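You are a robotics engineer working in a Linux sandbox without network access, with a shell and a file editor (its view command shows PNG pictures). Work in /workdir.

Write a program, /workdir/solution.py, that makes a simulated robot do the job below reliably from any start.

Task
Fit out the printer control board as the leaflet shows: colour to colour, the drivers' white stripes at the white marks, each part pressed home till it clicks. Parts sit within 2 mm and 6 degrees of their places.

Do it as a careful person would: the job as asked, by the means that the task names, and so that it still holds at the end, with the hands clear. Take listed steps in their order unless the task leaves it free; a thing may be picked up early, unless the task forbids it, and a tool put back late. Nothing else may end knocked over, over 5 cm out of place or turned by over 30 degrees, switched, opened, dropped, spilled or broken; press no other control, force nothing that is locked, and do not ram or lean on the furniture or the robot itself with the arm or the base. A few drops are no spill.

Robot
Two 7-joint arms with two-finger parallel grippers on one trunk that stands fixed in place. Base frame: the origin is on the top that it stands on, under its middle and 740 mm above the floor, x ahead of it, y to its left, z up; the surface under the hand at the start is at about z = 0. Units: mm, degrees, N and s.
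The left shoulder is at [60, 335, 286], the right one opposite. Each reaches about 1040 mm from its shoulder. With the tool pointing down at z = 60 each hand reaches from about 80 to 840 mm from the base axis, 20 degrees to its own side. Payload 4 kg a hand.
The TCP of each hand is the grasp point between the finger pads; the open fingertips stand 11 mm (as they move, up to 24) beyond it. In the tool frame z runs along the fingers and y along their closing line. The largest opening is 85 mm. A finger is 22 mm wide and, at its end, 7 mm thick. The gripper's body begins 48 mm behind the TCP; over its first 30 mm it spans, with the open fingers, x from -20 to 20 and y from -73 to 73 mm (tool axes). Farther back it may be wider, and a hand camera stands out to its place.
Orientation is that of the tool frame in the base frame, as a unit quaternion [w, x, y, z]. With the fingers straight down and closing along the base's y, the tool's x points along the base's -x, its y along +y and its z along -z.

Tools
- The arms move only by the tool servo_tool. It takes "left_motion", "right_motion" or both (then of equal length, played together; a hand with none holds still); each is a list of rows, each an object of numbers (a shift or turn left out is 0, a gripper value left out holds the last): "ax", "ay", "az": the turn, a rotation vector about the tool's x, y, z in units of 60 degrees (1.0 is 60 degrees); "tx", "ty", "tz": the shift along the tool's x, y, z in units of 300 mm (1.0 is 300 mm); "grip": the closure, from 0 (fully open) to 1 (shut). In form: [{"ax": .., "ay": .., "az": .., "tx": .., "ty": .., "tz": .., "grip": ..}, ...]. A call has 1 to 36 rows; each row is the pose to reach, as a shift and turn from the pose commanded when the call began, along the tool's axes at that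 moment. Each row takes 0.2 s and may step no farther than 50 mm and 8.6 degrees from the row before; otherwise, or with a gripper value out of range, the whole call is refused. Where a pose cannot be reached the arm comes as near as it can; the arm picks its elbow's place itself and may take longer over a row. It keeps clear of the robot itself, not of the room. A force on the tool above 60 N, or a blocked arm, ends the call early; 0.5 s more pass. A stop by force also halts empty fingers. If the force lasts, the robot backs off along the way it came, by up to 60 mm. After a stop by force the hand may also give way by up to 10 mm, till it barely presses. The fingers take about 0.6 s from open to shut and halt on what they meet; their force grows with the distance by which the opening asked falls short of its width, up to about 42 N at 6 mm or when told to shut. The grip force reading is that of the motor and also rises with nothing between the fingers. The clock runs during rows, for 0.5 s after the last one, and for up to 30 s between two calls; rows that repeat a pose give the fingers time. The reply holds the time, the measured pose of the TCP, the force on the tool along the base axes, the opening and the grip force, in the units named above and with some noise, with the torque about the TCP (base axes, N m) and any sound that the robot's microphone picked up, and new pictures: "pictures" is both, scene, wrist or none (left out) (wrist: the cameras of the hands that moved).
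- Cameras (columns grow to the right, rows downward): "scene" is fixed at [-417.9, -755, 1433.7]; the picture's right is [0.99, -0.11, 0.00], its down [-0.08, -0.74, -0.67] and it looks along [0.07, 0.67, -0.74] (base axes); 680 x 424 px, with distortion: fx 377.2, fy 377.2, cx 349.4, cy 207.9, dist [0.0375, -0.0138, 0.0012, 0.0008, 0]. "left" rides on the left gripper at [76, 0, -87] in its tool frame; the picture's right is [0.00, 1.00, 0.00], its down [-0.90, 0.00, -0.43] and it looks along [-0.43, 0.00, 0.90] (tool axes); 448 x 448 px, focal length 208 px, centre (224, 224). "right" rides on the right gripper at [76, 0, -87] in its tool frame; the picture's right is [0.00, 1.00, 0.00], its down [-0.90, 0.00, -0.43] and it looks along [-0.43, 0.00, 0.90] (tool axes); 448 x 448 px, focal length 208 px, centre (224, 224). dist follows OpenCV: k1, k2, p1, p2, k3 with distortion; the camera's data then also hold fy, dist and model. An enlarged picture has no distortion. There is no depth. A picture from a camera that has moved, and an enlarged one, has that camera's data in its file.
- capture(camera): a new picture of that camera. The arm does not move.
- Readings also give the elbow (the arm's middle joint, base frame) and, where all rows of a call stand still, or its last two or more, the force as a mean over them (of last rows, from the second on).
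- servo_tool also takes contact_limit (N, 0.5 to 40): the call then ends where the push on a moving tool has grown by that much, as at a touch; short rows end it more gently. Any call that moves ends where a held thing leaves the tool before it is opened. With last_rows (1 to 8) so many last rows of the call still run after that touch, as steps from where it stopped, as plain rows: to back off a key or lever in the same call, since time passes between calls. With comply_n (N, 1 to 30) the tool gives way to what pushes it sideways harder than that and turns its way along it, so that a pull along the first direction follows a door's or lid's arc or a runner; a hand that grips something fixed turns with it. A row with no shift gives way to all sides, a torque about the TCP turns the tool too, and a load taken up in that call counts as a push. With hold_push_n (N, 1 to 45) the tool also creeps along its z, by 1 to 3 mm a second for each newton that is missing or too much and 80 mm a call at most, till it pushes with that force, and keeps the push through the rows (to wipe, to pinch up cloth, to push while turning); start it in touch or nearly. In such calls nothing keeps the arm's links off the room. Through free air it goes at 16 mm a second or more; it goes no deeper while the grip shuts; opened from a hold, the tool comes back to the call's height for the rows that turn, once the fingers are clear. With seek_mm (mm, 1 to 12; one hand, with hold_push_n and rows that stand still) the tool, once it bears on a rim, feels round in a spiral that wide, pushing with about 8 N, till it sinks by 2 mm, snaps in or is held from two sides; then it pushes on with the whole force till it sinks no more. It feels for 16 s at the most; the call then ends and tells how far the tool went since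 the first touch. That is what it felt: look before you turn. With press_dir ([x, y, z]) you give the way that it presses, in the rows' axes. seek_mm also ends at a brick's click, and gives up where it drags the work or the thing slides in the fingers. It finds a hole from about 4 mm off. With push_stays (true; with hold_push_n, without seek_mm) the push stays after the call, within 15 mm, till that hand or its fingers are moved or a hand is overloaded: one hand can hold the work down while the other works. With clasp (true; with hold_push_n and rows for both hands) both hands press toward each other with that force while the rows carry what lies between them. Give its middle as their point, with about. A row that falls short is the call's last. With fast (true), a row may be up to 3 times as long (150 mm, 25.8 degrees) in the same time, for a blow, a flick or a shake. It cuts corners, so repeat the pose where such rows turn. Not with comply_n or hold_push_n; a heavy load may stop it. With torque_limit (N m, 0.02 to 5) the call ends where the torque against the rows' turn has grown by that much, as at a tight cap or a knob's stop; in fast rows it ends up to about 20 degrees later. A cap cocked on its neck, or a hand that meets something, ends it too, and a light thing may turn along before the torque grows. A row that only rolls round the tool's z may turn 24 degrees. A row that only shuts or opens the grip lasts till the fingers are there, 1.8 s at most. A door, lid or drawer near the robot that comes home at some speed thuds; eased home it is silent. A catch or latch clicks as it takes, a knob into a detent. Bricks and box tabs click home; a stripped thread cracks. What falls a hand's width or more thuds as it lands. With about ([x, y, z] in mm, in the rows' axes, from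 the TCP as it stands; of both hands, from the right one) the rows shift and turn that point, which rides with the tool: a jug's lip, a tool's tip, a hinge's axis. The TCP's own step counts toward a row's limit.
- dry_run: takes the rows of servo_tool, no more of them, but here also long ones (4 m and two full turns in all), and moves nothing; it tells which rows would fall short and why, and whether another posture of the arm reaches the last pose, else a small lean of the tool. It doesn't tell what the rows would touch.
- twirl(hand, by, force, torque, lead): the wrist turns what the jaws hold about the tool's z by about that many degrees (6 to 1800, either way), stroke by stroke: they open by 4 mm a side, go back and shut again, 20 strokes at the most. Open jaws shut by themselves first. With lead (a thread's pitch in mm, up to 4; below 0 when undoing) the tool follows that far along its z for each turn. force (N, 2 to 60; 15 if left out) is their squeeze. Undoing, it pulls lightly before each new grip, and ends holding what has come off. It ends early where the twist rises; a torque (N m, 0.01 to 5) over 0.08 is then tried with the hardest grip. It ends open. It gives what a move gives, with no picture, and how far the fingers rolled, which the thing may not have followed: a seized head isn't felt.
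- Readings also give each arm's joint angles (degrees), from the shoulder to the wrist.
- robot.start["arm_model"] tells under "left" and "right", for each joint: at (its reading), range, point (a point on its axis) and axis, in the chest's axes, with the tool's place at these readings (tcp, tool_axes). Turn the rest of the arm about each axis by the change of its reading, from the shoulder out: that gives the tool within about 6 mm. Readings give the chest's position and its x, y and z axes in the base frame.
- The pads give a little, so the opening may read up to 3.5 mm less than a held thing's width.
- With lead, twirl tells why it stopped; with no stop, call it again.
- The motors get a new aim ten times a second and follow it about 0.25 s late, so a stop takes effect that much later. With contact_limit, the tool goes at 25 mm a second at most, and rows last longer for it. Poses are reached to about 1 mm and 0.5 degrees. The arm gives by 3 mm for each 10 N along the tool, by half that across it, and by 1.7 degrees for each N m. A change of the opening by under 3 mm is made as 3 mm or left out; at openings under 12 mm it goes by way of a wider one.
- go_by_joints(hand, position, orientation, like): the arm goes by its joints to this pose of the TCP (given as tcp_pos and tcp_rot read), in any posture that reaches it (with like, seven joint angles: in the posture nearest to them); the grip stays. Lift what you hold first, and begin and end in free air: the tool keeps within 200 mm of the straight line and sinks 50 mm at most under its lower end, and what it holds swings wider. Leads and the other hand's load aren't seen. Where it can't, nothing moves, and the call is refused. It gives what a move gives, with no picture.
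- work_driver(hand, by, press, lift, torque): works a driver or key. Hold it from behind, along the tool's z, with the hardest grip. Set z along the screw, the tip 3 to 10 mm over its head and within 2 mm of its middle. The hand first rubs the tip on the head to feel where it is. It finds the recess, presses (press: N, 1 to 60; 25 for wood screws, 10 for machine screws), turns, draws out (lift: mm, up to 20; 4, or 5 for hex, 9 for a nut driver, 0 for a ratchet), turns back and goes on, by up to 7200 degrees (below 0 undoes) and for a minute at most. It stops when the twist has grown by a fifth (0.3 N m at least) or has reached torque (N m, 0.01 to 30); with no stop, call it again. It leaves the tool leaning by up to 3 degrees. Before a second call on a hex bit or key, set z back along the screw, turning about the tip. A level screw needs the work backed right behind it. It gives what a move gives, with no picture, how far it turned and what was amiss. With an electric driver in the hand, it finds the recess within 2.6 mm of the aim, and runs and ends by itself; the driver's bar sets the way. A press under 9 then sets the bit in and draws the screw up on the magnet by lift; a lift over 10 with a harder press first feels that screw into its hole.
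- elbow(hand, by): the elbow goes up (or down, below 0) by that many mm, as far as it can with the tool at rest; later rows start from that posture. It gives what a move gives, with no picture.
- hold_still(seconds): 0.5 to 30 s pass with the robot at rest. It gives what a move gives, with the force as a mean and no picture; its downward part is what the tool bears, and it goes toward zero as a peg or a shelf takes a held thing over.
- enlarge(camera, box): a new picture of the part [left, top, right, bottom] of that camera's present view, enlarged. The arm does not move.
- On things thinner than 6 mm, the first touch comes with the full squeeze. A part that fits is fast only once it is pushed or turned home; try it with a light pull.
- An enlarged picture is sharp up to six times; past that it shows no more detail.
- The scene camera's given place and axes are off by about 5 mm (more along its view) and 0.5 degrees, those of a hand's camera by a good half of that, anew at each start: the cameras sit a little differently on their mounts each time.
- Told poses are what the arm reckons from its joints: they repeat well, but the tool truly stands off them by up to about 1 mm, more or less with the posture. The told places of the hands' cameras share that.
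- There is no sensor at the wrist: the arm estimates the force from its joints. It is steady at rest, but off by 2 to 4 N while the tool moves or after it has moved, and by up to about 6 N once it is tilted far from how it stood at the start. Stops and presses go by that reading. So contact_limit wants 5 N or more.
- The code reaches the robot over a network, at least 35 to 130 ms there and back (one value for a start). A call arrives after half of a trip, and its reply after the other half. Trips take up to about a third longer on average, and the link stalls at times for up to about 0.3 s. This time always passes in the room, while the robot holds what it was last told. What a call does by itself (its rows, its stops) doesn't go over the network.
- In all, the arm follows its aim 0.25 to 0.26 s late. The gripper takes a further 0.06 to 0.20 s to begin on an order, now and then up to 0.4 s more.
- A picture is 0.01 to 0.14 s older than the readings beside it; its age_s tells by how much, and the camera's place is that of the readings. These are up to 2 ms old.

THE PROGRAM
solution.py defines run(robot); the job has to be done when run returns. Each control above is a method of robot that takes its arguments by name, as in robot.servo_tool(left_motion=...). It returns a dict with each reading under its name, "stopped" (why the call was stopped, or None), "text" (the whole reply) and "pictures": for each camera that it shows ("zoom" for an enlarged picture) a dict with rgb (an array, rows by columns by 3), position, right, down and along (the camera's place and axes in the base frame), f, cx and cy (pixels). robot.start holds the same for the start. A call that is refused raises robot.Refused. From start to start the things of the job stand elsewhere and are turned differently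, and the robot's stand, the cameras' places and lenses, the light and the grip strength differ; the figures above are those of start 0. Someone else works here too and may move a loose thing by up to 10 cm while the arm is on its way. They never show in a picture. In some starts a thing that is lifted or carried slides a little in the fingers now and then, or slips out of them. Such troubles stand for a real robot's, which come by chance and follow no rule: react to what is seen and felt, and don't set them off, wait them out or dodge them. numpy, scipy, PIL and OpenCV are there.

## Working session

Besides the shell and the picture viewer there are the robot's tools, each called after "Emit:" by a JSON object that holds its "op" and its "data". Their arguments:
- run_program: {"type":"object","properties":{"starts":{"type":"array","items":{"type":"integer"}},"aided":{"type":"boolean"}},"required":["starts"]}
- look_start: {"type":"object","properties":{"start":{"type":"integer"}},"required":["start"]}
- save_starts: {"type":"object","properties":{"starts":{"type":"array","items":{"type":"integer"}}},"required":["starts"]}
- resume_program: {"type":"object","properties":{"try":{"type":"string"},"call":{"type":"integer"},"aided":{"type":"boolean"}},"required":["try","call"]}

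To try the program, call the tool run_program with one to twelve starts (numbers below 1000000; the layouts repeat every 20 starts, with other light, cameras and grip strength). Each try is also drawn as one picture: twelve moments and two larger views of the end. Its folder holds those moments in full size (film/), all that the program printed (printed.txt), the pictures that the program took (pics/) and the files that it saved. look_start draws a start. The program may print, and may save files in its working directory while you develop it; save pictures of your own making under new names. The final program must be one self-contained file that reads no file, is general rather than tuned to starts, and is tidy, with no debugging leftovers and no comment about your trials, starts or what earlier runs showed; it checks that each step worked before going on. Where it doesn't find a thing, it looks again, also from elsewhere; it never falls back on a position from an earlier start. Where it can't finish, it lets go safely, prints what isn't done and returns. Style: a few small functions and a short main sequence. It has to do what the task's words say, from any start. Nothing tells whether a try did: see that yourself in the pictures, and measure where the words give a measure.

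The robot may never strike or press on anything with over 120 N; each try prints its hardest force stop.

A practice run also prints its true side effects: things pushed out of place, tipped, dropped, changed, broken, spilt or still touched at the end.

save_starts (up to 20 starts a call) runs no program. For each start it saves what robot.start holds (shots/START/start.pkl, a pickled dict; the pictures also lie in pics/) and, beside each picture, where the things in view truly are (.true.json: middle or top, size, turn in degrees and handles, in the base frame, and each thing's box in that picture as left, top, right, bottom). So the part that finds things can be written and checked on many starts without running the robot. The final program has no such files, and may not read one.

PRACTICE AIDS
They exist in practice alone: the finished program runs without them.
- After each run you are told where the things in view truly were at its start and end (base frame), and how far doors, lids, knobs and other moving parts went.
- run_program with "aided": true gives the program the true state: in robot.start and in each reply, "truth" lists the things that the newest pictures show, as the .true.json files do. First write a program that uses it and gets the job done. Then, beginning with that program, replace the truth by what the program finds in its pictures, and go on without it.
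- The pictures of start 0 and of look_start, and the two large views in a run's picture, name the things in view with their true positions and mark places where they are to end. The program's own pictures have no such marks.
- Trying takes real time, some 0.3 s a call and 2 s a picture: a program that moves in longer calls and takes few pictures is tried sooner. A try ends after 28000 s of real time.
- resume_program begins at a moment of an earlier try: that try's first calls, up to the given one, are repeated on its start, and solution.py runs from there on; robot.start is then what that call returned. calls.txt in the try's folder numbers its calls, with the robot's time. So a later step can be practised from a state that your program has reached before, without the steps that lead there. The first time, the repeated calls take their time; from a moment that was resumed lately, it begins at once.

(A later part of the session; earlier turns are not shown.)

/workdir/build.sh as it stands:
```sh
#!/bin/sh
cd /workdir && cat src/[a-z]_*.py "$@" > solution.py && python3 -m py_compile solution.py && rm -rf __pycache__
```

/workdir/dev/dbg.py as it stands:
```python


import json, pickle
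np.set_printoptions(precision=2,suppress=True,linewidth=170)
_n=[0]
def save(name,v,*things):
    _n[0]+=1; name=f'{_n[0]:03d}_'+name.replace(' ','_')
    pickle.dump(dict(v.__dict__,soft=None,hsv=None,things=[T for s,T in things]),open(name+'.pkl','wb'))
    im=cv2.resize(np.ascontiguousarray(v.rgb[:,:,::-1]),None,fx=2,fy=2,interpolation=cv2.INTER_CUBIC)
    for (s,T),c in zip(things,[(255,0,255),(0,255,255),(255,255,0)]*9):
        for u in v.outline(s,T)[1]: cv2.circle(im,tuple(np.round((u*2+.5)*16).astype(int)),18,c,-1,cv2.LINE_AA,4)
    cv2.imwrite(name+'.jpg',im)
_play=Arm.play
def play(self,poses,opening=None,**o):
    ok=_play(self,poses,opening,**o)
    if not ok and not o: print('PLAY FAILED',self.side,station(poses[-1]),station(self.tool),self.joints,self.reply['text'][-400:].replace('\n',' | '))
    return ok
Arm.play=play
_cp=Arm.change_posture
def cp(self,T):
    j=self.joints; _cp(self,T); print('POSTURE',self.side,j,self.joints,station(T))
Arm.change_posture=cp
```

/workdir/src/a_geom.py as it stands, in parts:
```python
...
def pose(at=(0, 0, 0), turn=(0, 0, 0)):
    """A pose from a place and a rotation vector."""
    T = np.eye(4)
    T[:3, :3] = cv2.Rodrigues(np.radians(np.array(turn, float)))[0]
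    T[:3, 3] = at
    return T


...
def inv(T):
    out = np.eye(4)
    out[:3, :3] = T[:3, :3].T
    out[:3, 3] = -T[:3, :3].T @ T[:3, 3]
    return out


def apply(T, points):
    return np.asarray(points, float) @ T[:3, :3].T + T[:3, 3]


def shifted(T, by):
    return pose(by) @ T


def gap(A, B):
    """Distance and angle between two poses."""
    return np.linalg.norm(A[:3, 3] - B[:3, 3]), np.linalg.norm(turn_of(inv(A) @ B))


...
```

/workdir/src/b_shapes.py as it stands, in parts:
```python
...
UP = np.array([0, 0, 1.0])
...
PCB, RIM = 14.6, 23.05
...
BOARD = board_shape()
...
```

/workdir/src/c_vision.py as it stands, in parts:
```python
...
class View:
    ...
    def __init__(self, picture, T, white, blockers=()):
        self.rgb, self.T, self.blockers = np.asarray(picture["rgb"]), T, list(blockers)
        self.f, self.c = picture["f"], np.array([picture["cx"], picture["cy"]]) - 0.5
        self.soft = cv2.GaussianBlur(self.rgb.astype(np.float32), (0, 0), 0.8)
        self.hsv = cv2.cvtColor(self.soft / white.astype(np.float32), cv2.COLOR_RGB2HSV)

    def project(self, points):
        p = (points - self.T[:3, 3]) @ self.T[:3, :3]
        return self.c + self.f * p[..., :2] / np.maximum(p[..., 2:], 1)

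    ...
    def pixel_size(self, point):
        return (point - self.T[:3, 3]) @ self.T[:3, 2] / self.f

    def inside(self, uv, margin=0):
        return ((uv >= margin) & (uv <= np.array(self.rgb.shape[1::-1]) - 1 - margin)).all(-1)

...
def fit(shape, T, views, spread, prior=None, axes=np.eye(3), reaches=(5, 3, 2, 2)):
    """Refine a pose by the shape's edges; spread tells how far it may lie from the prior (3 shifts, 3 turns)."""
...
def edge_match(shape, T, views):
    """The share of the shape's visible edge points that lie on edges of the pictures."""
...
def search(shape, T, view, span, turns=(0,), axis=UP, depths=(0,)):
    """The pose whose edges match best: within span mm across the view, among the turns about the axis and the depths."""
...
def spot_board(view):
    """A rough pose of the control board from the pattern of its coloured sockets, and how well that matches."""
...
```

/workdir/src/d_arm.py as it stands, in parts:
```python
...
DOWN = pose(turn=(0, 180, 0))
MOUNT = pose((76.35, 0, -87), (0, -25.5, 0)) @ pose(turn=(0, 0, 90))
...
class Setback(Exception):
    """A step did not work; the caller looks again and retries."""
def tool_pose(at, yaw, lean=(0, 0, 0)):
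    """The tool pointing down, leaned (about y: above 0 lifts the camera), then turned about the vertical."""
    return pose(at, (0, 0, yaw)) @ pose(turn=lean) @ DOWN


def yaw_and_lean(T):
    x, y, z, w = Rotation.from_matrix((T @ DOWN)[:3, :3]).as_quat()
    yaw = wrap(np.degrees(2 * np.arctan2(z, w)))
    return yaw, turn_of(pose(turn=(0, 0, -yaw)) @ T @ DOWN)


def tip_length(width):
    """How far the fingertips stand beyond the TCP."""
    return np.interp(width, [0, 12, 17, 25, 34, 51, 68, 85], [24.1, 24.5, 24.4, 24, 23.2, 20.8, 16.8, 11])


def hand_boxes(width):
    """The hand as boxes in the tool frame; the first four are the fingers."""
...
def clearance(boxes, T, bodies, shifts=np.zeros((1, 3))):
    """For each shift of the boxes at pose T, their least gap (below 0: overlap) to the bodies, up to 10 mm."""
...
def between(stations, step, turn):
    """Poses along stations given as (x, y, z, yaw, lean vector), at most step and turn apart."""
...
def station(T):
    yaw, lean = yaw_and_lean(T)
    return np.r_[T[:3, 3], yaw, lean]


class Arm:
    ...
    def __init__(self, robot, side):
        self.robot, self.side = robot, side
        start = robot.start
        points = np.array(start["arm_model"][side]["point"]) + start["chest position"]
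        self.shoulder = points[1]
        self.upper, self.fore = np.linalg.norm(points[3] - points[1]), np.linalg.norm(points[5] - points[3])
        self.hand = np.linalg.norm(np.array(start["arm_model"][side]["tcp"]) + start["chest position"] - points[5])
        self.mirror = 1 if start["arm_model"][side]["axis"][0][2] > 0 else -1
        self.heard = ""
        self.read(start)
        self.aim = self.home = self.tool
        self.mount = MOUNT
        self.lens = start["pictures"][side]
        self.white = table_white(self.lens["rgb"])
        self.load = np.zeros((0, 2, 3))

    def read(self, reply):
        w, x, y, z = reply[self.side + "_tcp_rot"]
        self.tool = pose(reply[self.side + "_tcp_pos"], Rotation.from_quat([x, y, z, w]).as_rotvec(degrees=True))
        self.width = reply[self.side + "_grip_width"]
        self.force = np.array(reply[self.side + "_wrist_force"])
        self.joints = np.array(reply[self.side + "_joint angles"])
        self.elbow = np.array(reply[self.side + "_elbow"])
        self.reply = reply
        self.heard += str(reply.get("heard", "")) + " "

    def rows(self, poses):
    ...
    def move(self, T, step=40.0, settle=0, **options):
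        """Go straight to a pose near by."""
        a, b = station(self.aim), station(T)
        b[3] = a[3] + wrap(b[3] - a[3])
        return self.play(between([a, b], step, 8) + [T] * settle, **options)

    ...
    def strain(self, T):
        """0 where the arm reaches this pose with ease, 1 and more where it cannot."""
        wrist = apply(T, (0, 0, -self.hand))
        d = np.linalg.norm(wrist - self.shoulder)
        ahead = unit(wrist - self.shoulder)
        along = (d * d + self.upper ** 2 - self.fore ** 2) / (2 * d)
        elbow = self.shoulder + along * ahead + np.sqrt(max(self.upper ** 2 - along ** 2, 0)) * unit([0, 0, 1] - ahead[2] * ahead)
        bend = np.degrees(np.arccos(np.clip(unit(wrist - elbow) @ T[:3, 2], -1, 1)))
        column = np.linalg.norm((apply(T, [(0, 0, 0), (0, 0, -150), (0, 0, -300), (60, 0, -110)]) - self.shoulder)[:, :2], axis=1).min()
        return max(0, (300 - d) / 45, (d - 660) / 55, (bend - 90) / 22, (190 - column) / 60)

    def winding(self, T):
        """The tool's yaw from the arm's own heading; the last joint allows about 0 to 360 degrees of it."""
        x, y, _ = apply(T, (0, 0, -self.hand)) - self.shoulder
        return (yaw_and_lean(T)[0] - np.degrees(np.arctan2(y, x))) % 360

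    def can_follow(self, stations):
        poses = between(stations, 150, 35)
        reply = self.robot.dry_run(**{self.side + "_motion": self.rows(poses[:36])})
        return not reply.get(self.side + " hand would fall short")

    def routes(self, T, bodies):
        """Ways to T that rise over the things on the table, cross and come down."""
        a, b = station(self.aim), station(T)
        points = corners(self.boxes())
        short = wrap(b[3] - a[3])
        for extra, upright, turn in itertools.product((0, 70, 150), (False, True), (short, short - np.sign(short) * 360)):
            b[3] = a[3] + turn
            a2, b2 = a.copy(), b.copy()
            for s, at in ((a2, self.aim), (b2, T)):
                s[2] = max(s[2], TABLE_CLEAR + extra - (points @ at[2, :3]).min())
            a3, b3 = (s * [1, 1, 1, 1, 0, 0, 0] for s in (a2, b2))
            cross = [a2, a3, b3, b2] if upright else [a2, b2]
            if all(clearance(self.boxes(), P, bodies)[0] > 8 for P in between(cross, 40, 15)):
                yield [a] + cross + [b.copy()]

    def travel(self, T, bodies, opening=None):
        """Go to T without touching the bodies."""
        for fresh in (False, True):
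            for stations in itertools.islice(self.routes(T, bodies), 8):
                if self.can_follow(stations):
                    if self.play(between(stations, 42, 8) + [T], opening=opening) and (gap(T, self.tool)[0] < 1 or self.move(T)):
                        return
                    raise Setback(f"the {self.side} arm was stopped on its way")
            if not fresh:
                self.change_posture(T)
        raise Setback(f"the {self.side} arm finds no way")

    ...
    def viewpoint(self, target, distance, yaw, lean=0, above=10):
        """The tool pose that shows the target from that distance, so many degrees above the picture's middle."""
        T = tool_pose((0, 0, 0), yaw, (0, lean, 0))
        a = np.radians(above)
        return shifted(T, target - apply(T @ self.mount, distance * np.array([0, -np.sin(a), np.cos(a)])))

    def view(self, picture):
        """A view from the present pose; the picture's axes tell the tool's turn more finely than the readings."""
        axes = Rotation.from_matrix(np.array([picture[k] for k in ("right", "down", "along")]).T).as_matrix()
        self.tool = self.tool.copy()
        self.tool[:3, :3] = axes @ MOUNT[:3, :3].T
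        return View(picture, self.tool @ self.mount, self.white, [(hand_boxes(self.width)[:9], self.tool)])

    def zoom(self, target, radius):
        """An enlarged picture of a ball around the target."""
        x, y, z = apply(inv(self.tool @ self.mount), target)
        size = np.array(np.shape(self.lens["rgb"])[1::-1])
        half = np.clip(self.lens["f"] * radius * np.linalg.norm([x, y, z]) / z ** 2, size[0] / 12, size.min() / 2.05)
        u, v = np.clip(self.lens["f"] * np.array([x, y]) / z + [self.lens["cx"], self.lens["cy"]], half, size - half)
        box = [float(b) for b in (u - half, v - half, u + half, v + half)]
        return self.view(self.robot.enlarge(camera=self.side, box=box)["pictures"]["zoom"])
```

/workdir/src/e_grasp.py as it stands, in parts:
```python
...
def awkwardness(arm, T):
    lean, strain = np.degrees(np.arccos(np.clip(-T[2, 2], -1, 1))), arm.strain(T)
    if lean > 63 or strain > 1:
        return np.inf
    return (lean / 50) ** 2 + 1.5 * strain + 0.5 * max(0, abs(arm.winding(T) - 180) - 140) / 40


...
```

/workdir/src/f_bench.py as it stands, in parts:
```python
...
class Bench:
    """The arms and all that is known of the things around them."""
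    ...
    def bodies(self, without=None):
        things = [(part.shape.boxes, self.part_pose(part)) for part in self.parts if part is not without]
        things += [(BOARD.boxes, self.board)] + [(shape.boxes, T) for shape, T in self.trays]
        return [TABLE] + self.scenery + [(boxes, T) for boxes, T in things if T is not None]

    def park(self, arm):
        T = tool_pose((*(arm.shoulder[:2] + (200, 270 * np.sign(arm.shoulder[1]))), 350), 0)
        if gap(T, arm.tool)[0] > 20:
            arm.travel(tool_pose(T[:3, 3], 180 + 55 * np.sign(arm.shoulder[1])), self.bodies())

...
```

```bash
cd /workdir && python3 - <<'EOF'
s=open('src/d_arm.py').read()
s=s.replace('''        self.heard = ""
        self.read(start)
''','''        self.columns = [(self.shoulder[:2], 190), (self.shoulder[:2] * [1, -1], 190), (np.array(start["chest position"][:2]), 130)]
        self.heard, self.sag = "", 0.0  # sag: how far the fingertips truly stand below their told height
        self.read(start)
''')
s=s.replace('''        self.width = reply[''','''        self.tool[2, 3] -= self.sag
        self.width = reply[''')
s=s.replace('''        column = np.linalg.norm((apply(T, [(0, 0, 0), (0, 0, -150), (0, 0, -300), (60, 0, -110)]) - self.shoulder)[:, :2], axis=1).min()
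        return max(0, (300 - d) / 45, (d - 660) / 55, (bend - 90) / 22, (190 - column) / 60)
''','''        hand = apply(T, [(0, 0, 0), (0, 0, -150), (0, 0, -300), (60, 0, -110)])[:, :2]
        crowding = max(room - np.linalg.norm(hand - column, axis=1).min() for column, room in self.columns)
        return max(0, (300 - d) / 45, (d - 660) / 55, (bend - 90) / 22, crowding / 60)
''')
a=s.index('    def can_follow('); b=s.index('    def routes(')
s=s[:a]+'''    def shortfall(self, poses):
        """Why the arm could not run through these poses, or None."""
        return self.robot.dry_run(**{self.side + "_motion": self.rows(poses[:36])}).get(self.side + " hand would fall short")

    def reaches(self, T):
        why = self.shortfall([T])
        return not why or "another posture of the arm reaches" in why

'''+s[b:]
s=s.replace("if self.can_follow(stations):","if not self.shortfall(between(stations, 150, 35)):")
s=s.replace('''    def zoom(self, target, radius):''','''    def wide(self):
        return self.view(self.robot.capture(camera=self.side)["pictures"][self.side])

    def zoom(self, target, radius):''')
s=s.replace("[(hand_boxes(self.width)[:9], self.tool)])","[(hand_boxes(self.width)[:9], self.tool)])")
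open('src/d_arm.py','w').write(s)

s=open('src/c_vision.py').read()
s=s.replace('''        self.f, self.c = picture["f"]''','''        self.white = white
        self.f, self.c = picture["f"]''')
open('src/c_vision.py','w').write(s)

s=open('src/f_bench.py').read()
a=s.index('    def park('); 
s=s[:a]+'''    def make_room(self, arm):
        """Park the other arm high up at its own side."""
        other = self.arms[arm is self.arms[0]]
        at = np.r_[other.shoulder[:2] + (200, 270 * np.sign(other.shoulder[1])), 350]
        if np.linalg.norm(at - other.tool[:3, 3]) > 20:
            yaws = range(0, 360, 15)
            other.travel(min((tool_pose(at, yaw) for yaw in yaws), key=lambda T: abs(other.winding(T) - other.winding(other.tool) / 2 - 90)),
                         self.bodies())

    def go(self, arm, T, opening=None, carrying=None):
        self.make_room(arm)
        arm.travel(T, self.bodies(carrying), opening)

    def go_look(self, arm, target, distance, leans, unlike=(), above=10):
        """Take the camera to look at a target, from a side unlike that of the given tool poses."""
        def merit(T):
            return min([gap(T, other)[1] for other in unlike] + [110]) / 25 - awkwardness(arm, T) - gap(T, arm.tool)[1] / 300

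        self.make_room(arm)
        poses = [arm.viewpoint(target, distance, yaw, lean, above) for yaw in range(0, 360, 15) for lean in leans]
        poses = (T for T in sorted(poses, key=merit, reverse=True)
                 if merit(T) > -np.inf and clearance(hand_boxes(85), T, self.bodies())[0] > 9)
        for T in itertools.islice(poses, 12):
            if arm.reaches(T):
                return self.go(arm, T, 85)
        raise Setback(f"the {arm.side} arm finds no place to look from")

    def nearer_arm(self, point):
        return min(self.arms, key=lambda arm: abs(np.linalg.norm((point - arm.shoulder)[:2]) - 380))

    def zoom(self, arm, target, radius, without=None):
        view = arm.zoom(target, radius)
        view.blockers += [body for body in self.bodies(without)[1:] if body[0] is not BOARD.boxes]
        return view


def level(T, z=0):
    """The pose set upright at the height z."""
    return pose((*T[:2, 3], z), (0, 0, yaw_and_lean(T @ DOWN)[0]))


def hand_eye(sightings, board):
    """The camera's mount and the board's pose that agree best with the board as seen from several tool poses."""
    marks = np.array([(x, y, 20) for x in (-50, 50) for y in (-50, 50)])

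    def solution(x):
        return MOUNT @ pose(x[:3], x[3:6]), board @ pose(x[6:9], x[9:])

    def misses(x):
        mount, B = solution(x)
        seen = [apply(tool @ mount @ T, marks) - apply(B, marks) for tool, T in sightings]
        return np.r_[np.ravel(seen) / 0.5, x[:3] / [3, 3, 8], x[3:6] / 0.4, x[8] / 0.1, x[9:11] / 0.1]

    o = least_squares(misses, np.zeros(12), loss="soft_l1")
    print('hand eye', o.x, np.abs(o.fun[:-9]).max() * .5)
    mount, board = solution(o.x)
    return mount, level(board)


def calibrate(bench, arm):
    """Find how the camera sits on the hand and how high the fingertips truly are; gives wide views taken on the way."""
    sightings, views = [], []
    for distance in (320, 320, 210, 210, 170, 240, 240, 240):
        centre = apply(bench.board, (0, 0, PCB))
        bench.go_look(arm, centre, distance, (-15, 0, 15), [tool for tool, _ in sightings[-3:]])
        view = arm.zoom(centre, 100)
        span, turns = (8, (0,)) if sightings else (20, np.arange(-6, 6.1, 1.5))
        B = search(BOARD, bench.board, view, span, turns, depths=np.arange(-18, 19, 4.5))
        B = fit(BOARD, B, [view], (5, 5, 5, 2, 2, 2), reaches=(4, 3, 2, 2, 2))
        print('calib', arm.side, station(arm.tool), edge_match(BOARD, B, [view]), station(B @ DOWN))
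        if distance > 200:
            views.append((arm.tool, arm.wide()))
        if edge_match(BOARD, B, [view]) > 0.5:
            sightings.append((arm.tool, inv(view.T) @ B))
            bench.board = level(B)
        if len(sightings) == 5:
            break
    arm.mount, bench.board = hand_eye(sightings, bench.board)
    sag = feel_rim(bench, arm)
    print('sag', sag)
    arm.sag, arm.aim, arm.tool = sag, shifted(arm.aim, -sag * UP), shifted(arm.tool, -sag * UP)
    arm.mount, bench.board = hand_eye([(shifted(tool, -sag * UP), T) for tool, T in sightings], bench.board)
    for tool, view in views:
        view.T = shifted(tool, -sag * UP) @ arm.mount
    return [view for _, view in views]


def feel_rim(bench, arm):
    """Touch the rim of the middle sockets with the shut fingers: how much higher than reckoned is it met?"""
    touch = min((bench.board @ tool_pose((0, 28, RIM + tip_length(0)), yaw) for yaw in (0, 180)), key=lambda T: awkwardness(arm, T))
    bench.go(arm, shifted(touch, 4 * UP), 0)
    felt = not arm.move(shifted(touch, -6 * UP), step=1, contact_limit=6)
    sag = (arm.tool - touch)[2, 3]
    print(arm.force, felt, sag)
    arm.move(shifted(touch, 40 * UP))
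    return sag if felt and abs(sag) < 2.5 else 0.0
'''
open('src/f_bench.py','w').write(s)
EOF
cat > dev/exp3.py <<'EOF'

def dump(name,v): pickle.dump(dict(v.__dict__,soft=None,hsv=None,things=[]),open(name+'.pkl','wb'))
TRUTH={}
class Spy:
    def __init__(s,r): s.r=r; s.note(r.start)
    def note(s,d):
        t=d.get('truth') or []
        for x in (t['things'] if isinstance(t,dict) else t): TRUTH[x['name']]=x
        return d
    def __getattr__(s,k):
        a=getattr(s.r,k)
        return (lambda **kw: s.note(a(**kw))) if callable(a) and k!='Refused' else a
def run(robot):
    robot=Spy(robot); bench=Bench(robot)
    first=[a.view(a.lens) for a in bench.arms]
    sc,bench.board=max((spot_board(v) for v in first),key=lambda x:x[0]); print('spot',sc)
    for a,v in zip(bench.arms,first):
        tool=a.tool; vs=calibrate(bench,a); v.T=v.T@inv(MOUNT)@a.mount
        for i,w in enumerate([v]+vs): dump(f'wide_{a.side}{i}',w)
    l=TRUTH['control board leaflet']
    bench.scenery=[(np.array([[(-210,0,-20),(210,330,0)]],float),pose((*l['centre'][:2],0),(0,0,l['yaw']))@pose((0,-97,0),(54,0,0)))]
    for k,name in enumerate(('fuse parts board','driver parts board')):
        c=np.array([*TRUTH[name]['centre'][:2],12.]); arm=bench.nearer_arm(c); seen=[]
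        for j in range(2):
            bench.go_look(arm,c,270,(-20,),seen,above=16); seen.append(arm.tool); print(name,arm.side,station(arm.tool))
            dump(f'tray{k}_{j}',arm.wide()); vs=[]
            for n,t in list(TRUTH.items()):
                p=np.array(t['centre'])
                if 'board' in n or 'shirt' in n or np.linalg.norm(p-c)>190: continue
                r=105 if 'fan' in n else 24
                if any(v.inside(v.project(p),r/v.pixel_size(p)) and v.pixel_size(p)<.33 for v in vs): continue
                vs.append(arm.zoom(p,r)); dump(f'zoom{k}_{j}_{len(vs)}',vs[-1])
    json.dump(dict(TRUTH,B=bench.board.tolist()),open('truth.json','w'))
EOF
./build.sh dev/dbg.py dev/exp3.py
```

```text
(no output)
```

Emit:
{"op": "run_program", "data": {"starts": [0,3,13], "aided": true}}

```text
start 0: the program ran to its end; ended at 116 s after 118 calls; force stops 0; side effects: none; picture: runs/013_start0/film.png
truly, at the start (base frame, mm): printer control board middle [289.0, -72.0, 25.0], turned -89.0 degrees; red stepper driver middle [233.0, 198.0, 13.0], turned -89.0 degrees; green stepper driver middle [235.0, 118.0, 13.0], turned -89.0 degrees; blue stepper driver middle [283.0, 199.0, 13.0], turned -89.0 degrees; yellow stepper driver middle [285.0, 119.0, 13.0], turned -89.0 degrees; red heat sink middle [326.0, 234.0, 14.0], turned 29.0 degrees; green heat sink middle [340.0, 107.0, 14.0], turned 40.0 degrees; blue heat sink middle [403.0, 154.0, 14.0], turned -173.0 degrees; yellow heat sink middle [388.0, 122.0, 14.0], turned -89.0 degrees; red fuse middle [275.0, -304.0, 11.0], turned -28.0 degrees; blue fuse middle [236.0, -335.0, 11.0], turned -109.0 degrees; green terminal block middle [270.0, -229.0, 15.0],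 turned -47.0 degrees; orange terminal block middle [303.0, -211.0, 15.0], turned 80.0 degrees; radio module middle [305.0, -363.0, 15.0], turned -108.0 degrees; fan bridge middle [368.0, -295.0, 14.0], turned -90.0 degrees; fuse parts board middle [308.0, -295.0, 8.0], turned -90.0 degrees
truly, at the end (base frame, mm): printer control board middle [289.0, -72.0, 25.0], turned -89.0 degrees; red stepper driver middle [233.0, 198.0, 13.0], turned -89.0 degrees; green stepper driver middle [235.0, 118.0, 13.0], turned -89.0 degrees; blue stepper driver middle [283.0, 199.0, 13.0], turned -89.0 degrees; yellow stepper driver middle [285.0, 119.0, 13.0], turned -89.0 degrees; red heat sink middle [326.0, 234.0, 14.0], turned 29.0 degrees; green heat sink middle [340.0, 107.0, 14.0], turned 40.0 degrees; blue heat sink middle [403.0, 154.0, 14.0], turned -173.0 degrees; yellow heat sink middle [388.0, 122.0, 14.0], turned -89.0 degrees; red fuse middle [275.0, -304.0, 11.0], turned -28.0 degrees; blue fuse middle [236.0, -335.0, 11.0], turned -109.0 degrees; green terminal block middle [270.0, -229.0, 15.0], turned -47.0 degrees; orange terminal block middle [303.0, -211.0, 15.0], turned 80.0 degrees; radio module middle [305.0, -363.0, 15.0], turned -108.0 degrees; fan bridge middle [368.0, -295.0, 14.0], turned -90.0 degrees; driver parts board middle [309.0, 160.0, 8.0], turned -89.0 degrees
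spot 1.0000001
calib left [281.2  -75.8  235.7   -0.15  -0.08  -0.02  -0.  ] 0.7963325792229379 [289.23 -74.88   0.84 -88.22   0.33  -0.34  -0.  ]
calib left [ 293.5   -66.5   236.2  -120.02    0.      0.15   -0.  ] 0.7790758538403153 [287.36 -70.66   0.81 -88.22  -0.26   0.01   0.  ]
calib left [277.4  -52.9  129.9  119.93  -0.04   0.03   0.  ] 0.7611643484616463 [291.25 -71.78   0.95 -88.21   0.27   0.29   0.  ]
calib left [271.3  -71.8  130.2  179.99  -0.13  -0.12  -0.  ] 0.745056727024044 [290.17 -70.1    1.03 -88.24  -0.17   0.33   0.  ]
calib left [320.2  -69.2   91.1   -0.45  -0.01   0.11  -0.  ] 0.7661214836137784 [288.56 -73.72   0.99 -88.23   0.3   -0.31   0.  ]
hand eye [ 0.48  0.98  1.23  0.2   0.38 -0.03 -1.54  0.9  -0.    0.03 -0.    0.19] 0.2729168578653294
[-0.9 -0.3  0.6] True -0.3500000000000014
sag -0.3500000000000014
hand eye [ 0.48  0.83  1.55  0.2   0.38 -0.03 -0.   -0.   -0.    0.03 -0.   -0.  ] 0.27335013556239574
calib right [ 297.4   -67.6   236.9  -150.     -0.24   -0.11   -0.  ] 0.7897658276281301 [290.6  -73.13  -1.56 -88.72   0.41  -0.02   0.  ]
calib right [283.1  -68.3  235.8  -29.98   0.08  -0.02   0.  ] 0.8176592909303896 [290.5  -70.93  -1.7  -88.73  -0.02   0.3   -0.  ]
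calib right [290.9  -51.1  129.9   89.67   0.18  -0.04  -0.  ] 0.7925649793893232 [289.03 -72.03  -1.35 -88.71  -0.11  -0.32   0.  ]
calib right [271.7  -61.5  130.4  149.75  -0.09  -0.12  -0.  ] 0.8119727061143914 [289.19 -72.88  -1.41 -88.7    0.24  -0.33  -0.  ]
calib right [ 274.1   -99.7    91.6  -120.17    0.27   -0.08   -0.  ] 0.8313752870577884 [290.45 -73.22  -1.38 -88.72   0.42   0.15  -0.  ]
hand eye [-0.36 -0.76 -1.65 -0.28 -0.13 -0.1  -0.99 -0.49  0.    0.04 -0.01  0.04] 0.22214358275096302
[ 0.7 -0.8 -1.7] True -0.14999999999999858
sag -0.14999999999999858
hand eye [-0.36 -0.82 -1.52 -0.28 -0.13 -0.1  -0.   -0.    0.    0.04 -0.01  0.  ] 0.22223067810678998
fuse parts board right [ 308.9  -264.1   190.25  -90.25   -0.45  -19.87   -0.  ]
fuse parts board right [ 334.2  -311.    189.95  149.87   -0.06  -20.17   -0.  ]
driver parts board left [ 330.3   184.2   192.75 -134.99    0.31  -19.71    0.  ]
driver parts board left [319.1  130.1  191.85 105.28  -0.17 -20.29  -0.  ]

start 3: the program crashed; ended at 46 s after 38 calls; force stops 0; side effects: none; picture: runs/013_start3/film.png
truly, at the start (base frame, mm): printer control board middle [264.0, -210.0, 25.0], turned -92.0 degrees; red stepper driver middle [224.0, 50.0, 13.0], turned -91.0 degrees; green stepper driver middle [223.0, -30.0, 13.0], turned -91.0 degrees; blue stepper driver middle [274.0, 49.0, 13.0], turned -91.0 degrees; yellow stepper driver middle [273.0, -31.0, 13.0], turned -91.0 degrees; red heat sink middle [269.0, 83.0, 14.0], turned -136.0 degrees; green heat sink middle [324.0, 43.0, 14.0], turned 7.0 degrees; blue heat sink middle [371.0, 3.0, 14.0], turned -82.0 degrees; yellow heat sink middle [387.0, -48.0, 14.0], turned -17.0 degrees; red fuse middle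 [212.0, -449.0, 11.0], turned -128.0 degrees; blue fuse middle [321.0, -482.0, 11.0], turned -142.0 degrees; green terminal block middle [228.0, -341.0, 10.0], turned -179.0 degrees; orange terminal block middle [281.0, -368.0, 15.0], turned -76.0 degrees; radio module middle [290.0, -485.0, 17.0], turned -90.0 degrees; fan bridge middle [382.0, -501.0, 14.0], turned -85.0 degrees; fuse parts board middle [308.0, -445.0, 8.0], turned -90.0 degrees
truly, at the end (base frame, mm): printer control board middle [264.0, -210.0, 25.0], turned -92.0 degrees; red stepper driver middle [224.0, 50.0, 13.0], turned -91.0 degrees; green stepper driver middle [223.0, -30.0, 13.0], turned -91.0 degrees; blue stepper driver middle [274.0, 49.0, 13.0], turned -91.0 degrees; yellow stepper driver middle [273.0, -31.0, 13.0], turned -91.0 degrees; red heat sink middle [269.0, 83.0, 14.0], turned -136.0 degrees; blue heat sink middle [371.0, 3.0, 14.0], turned -82.0 degrees; yellow heat sink middle [387.0, -48.0, 14.0], turned -17.0 degrees; red fuse middle [212.0, -449.0, 11.0], turned -128.0 degrees; blue fuse middle [321.0, -482.0, 11.0], turned -142.0 degrees; green terminal block middle [228.0, -341.0, 10.0], turned -179.0 degrees; orange terminal block middle [281.0, -368.0, 15.0], turned -76.0 degrees; radio module middle [290.0, -485.0, 17.0], turned -90.0 degrees; fan bridge middle [382.0, -501.0, 14.0], turned -85.0 degrees; teal t-shirt middle [225.0, 327.0, 44.0], its own corners (two of the hem, then the upper outer ends) [[234.0, 233.0, 4.0], [206.0, 337.0, 2.0], [354.0, 246.0, 12.0], [166.0, 258.0, 1.0]], the middle of its top edge [258.0, 437.0, 5.0], 12% lying open; fuse parts board middle [308.0, -445.0, 8.0], turned -90.0 degrees
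 -0.16    0.  ] 0.7900745767398955 [ 265.98 -210.46   -2.23  -91.92   -0.      0.13   -0.  ]
calib left [ 246.6  -205.    130.3   164.99    0.06   -0.11   -0.  ] 0.7882127623965199 [ 265.38 -208.52   -2.21  -91.93   -0.14    0.09   -0.  ]
calib left [ 295.5  -216.8    92.1   -15.01    0.09    0.04   -0.  ] 0.7769169117407848 [ 262.5  -211.87   -1.95  -91.92    0.07   -0.07    0.  ]
hand eye [ 1.99  2.1  -1.4   0.1  -0.04  0.12 -1.76  1.3  -0.   -0.01  0.01 -0.13] 0.2286370379409952
[ 1.5 -0.1  0.2] True -0.2500000000000071
sag -0.2500000000000071
hand eye [ 1.99  1.99 -1.18  0.1  -0.04  0.12 -0.    0.   -0.   -0.01  0.01 -0.  ] 0.22887853466132313
PLAY FAILED left [ 264.1  603.4  350.  -135.    -0.    -0.    -0. ] [ 265.4   548.    332.75 -144.36   -0.29   -0.15   -0.  ] [ 52.5 -25.   71.6 104.4  24.   84.8 -20.7] , 3.6, 11.9, 95.0, -0.9, 81.7, -64.4] | right_elbow: [76.0, -352.8, 705.9] | left joints allow a turn about the tool's z of: [240.0, -180.0] | the left forearm leant on something, up to 28 N | chest position: [-0.1, 0.1, 285.8] | chest axes: [[1.0, 0.0, -0.0001], [0.0, 1.0, 0.0], [0.0001, 0.0, 1.0]] | stops so far: 1 | stopped in row 2 (left hand): the arm was blocked; the commanded pose is now the measured one
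Traceback (most recent call last):
  File "solution.py", line 936, in run
    tool=a.tool; vs=calibrate(bench,a); v.T=v.T@inv(MOUNT)@a.mount
                    ~~~~~~~~~^^^^^^^^^
  File "solution.py", line 865, in calibrate
    bench.go_look(arm, centre, distance, (-15, 0, 15), [tool for tool, _ in sightings[-3:]])
    ~~~~~~~~~~~~~^^^^^^^^^^^^^^^^^^^^^^^^^^^^^^^^^^^^^^^^^^^^^^^^^^^^^^^^^^^^^^^^^^^^^^^^^^^
  File "solution.py", line 819, in go_look
    self.make_room(arm)
    ~~~~~~~~~~~~~~^^^^^
  File "solution.py", line 807, in make_room
    other.travel(min((tool_pose(at, yaw) for yaw in yaws), key=lambda T: abs(other.winding(T) - other.winding(other.tool) / 2 - 90)),
    ~~~~~~~~~~~~^^^^^^^^^^^^^^^^^^^^^^^^^^^^^^^^^^^^^^^^^^^^^^^^^^^^^^^^^^^^^^^^^^^^^^^^^^^^^^^^^^^^^^^^^^^^^^^^^^^^^^^^^^^^^^^^^^^^^
  File "solution.py", line 647, in travel
    raise Setback(f"the {self.side} arm was stopped on its way")
<run_path>.Setback: the left arm was stopped on its way

start 13: the program crashed; ended at 5 s after 2 calls; force stops 0; side effects: none; picture: runs/013_start13/film.png
truly, at the start (base frame, mm): printer control board middle [376.0, 244.0, 25.0], turned -135.0 degrees; red stepper driver middle [515.0, 468.0, 13.0], turned -135.0 degrees; green stepper driver middle [458.0, 412.0, 13.0], turned -135.0 degrees; blue stepper driver middle [550.0, 433.0, 13.0], turned -135.0 degrees; yellow stepper driver middle [494.0, 376.0, 13.0], turned -135.0 degrees; red heat sink middle [601.0, 427.0, 14.0], turned -20.0 degrees; green heat sink middle [629.0, 409.0, 14.0], turned 126.0 degrees; blue heat sink middle [537.0, 286.0, 14.0], turned -103.0 degrees; yellow heat sink middle [612.0, 378.0, 14.0], turned 126.0 degrees; red fuse middle [219.0,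 62.0, 11.0], turned -110.0 degrees; blue fuse middle [152.0, 61.0, 11.0], turned -36.0 degrees; green terminal block middle [233.0, 156.0, 15.0], turned 71.0 degrees; orange terminal block middle [174.0, 159.0, 15.0], turned -88.0 degrees; radio module middle [180.0, 53.0, 17.0], turned -135.0 degrees; fan bridge middle [282.0, 33.0, 14.0], turned 58.0 degrees; driver parts board middle [540.0, 387.0, 8.0], turned -135.0 degrees
truly, at the end (base frame, mm): printer control board middle [376.0, 244.0, 25.0], turned -135.0 degrees; red stepper driver middle [515.0, 468.0, 13.0], turned -135.0 degrees; green stepper driver middle [458.0, 412.0, 13.0], turned -135.0 degrees; blue stepper driver middle [550.0, 433.0, 13.0], turned -135.0 degrees; yellow stepper driver middle [494.0, 376.0, 13.0], turned -135.0 degrees; red heat sink middle [601.0, 427.0, 14.0], turned -20.0 degrees; green heat sink middle [629.0, 409.0, 14.0], turned 126.0 degrees; blue heat sink middle [537.0, 286.0, 14.0], turned -103.0 degrees; yellow heat sink middle [612.0, 378.0, 14.0], turned 126.0 degrees; red fuse middle [219.0, 62.0, 11.0], turned -110.0 degrees; blue fuse middle [152.0, 61.0, 11.0], turned -36.0 degrees; green terminal block middle [233.0, 156.0, 15.0], turned 71.0 degrees; orange terminal block middle [174.0, 159.0, 15.0], turned -88.0 degrees; radio module middle [180.0, 53.0, 17.0], turned -135.0 degrees; fan bridge middle [282.0, 33.0, 14.0], turned 58.0 degrees; driver parts board middle [540.0, 387.0, 8.0], turned -135.0 degrees
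spot 1.0000001
PLAY FAILED right [ 263.9 -603.5  350.  -165.    -0.    -0.    -0. ] [ 301.5  -367.8   343.8  -124.61   -1.28   10.39   -0.  ] [ 18.  -13.9  30.6 110.9  -3.1  78.4  68. ] w: [-31.0, -366.1, 695.0] | right joints allow a turn about the tool's z of: [250.0, -200.0] | the right forearm leant on something, up to 40 N | chest position: [-0.1, -0.2, 285.8] | chest axes: [[1.0, -0.0003, 0.0001], [0.0003, 1.0, 0.0003], [-0.0001, -0.0003, 1.0]] | stops so far: 1 | stopped in row 19 (right hand): the arm was blocked (hand on something outside); the commanded pose is now the measured one
Traceback (most recent call last):
  File "solution.py", line 936, in run
    tool=a.tool; vs=calibrate(bench,a); v.T=v.T@inv(MOUNT)@a.mount
                    ~~~~~~~~~^^^^^^^^^
  File "solution.py", line 865, in calibrate
    bench.go_look(arm, centre, distance, (-15, 0, 15), [tool for tool, _ in sightings[-3:]])
    ~~~~~~~~~~~~~^^^^^^^^^^^^^^^^^^^^^^^^^^^^^^^^^^^^^^^^^^^^^^^^^^^^^^^^^^^^^^^^^^^^^^^^^^^
  File "solution.py", line 819, in go_look
    self.make_room(arm)
    ~~~~~~~~~~~~~~^^^^^
  File "solution.py", line 807, in make_room
    other.travel(min((tool_pose(at, yaw) for yaw in yaws), key=lambda T: abs(other.winding(T) - other.winding(other.tool) / 2 - 90)),
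    ~~~~~~~~~~~~^^^^^^^^^^^^^^^^^^^^^^^^^^^^^^^^^^^^^^^^^^^^^^^^^^^^^^^^^^^^^^^^^^^^^^^^^^^^^^^^^^^^^^^^^^^^^^^^^^^^^^^^^^^^^^^^^^^^^
  File "solution.py", line 647, in travel
    raise Setback(f"the {self.side} arm was stopped on its way")
<run_path>.Setback: the right arm was stopped on its way
```

```bash
cd /workdir && ls && ls src dev runs | head -100 && wc -l src/*.py && cat build.sh
```

```text
build.sh
dev
pics
runs
shots
solution.py
src
start0
dev:
dbg.py
edge0.py
exp1.py
exp2.py
exp3.py
geo_board.py
geo_parts.py
lib0.py
load.py
m.png
m2.png
m3.png
m_a0.png
m_a1.png
m_b0.png
m_b1.png
mm.py
mont.py
o0.png
o1.png
o2.png
o3.png
o_drv0.png
o_drv1.png
o_drv2.png
o_drv3.png
o_fan0.png
o_fan1.png
o_fan10.png
o_fan11.png
o_fan12.png
o_fan13.png
o_fan14.png
o_fan2.png
o_fan3.png
o_fan4.png
o_fan5.png
o_fan6.png
o_fan7.png
o_fan8.png
o_fan9.png
o_fuse0.png
o_fuse1.png
o_fuse2.png
o_gtb0.png
o_gtb1.png
o_gtb2.png
o_hs0.png
o_hs1.png
o_hs2.png
o_hs3.png
o_hs4.png
o_otb0.png
o_otb1.png
o_otb2.png
o_otb3.png
o_radio0.png
o_radio1.png
o_radio2.png
o_radio3.png
o_radio4.png
rect.py
t1.py
t_grasp.py
t_spot.py
tr.py

runs:
002_start1
003_start1
004_start1
005_start1
006_start1
007_start1
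008_start1
009_start1
010_start1
011_start1
012_start1
013_start0
013_start13
013_start3

src:
a_geom.py
b_shapes.py
c_vision.py
d_arm.py
e_grasp.py
f_bench.py
   49 src/a_geom.py
  202 src/b_shapes.py
  202 src/c_vision.py
  238 src/d_arm.py
   84 src/e_grasp.py
  121 src/f_bench.py
  896 total
#!/bin/sh
cd /workdir && cat src/[a-z]_*.py "$@" > solution.py && python3 -m py_compile solution.py && rm -rf __pycache__
```

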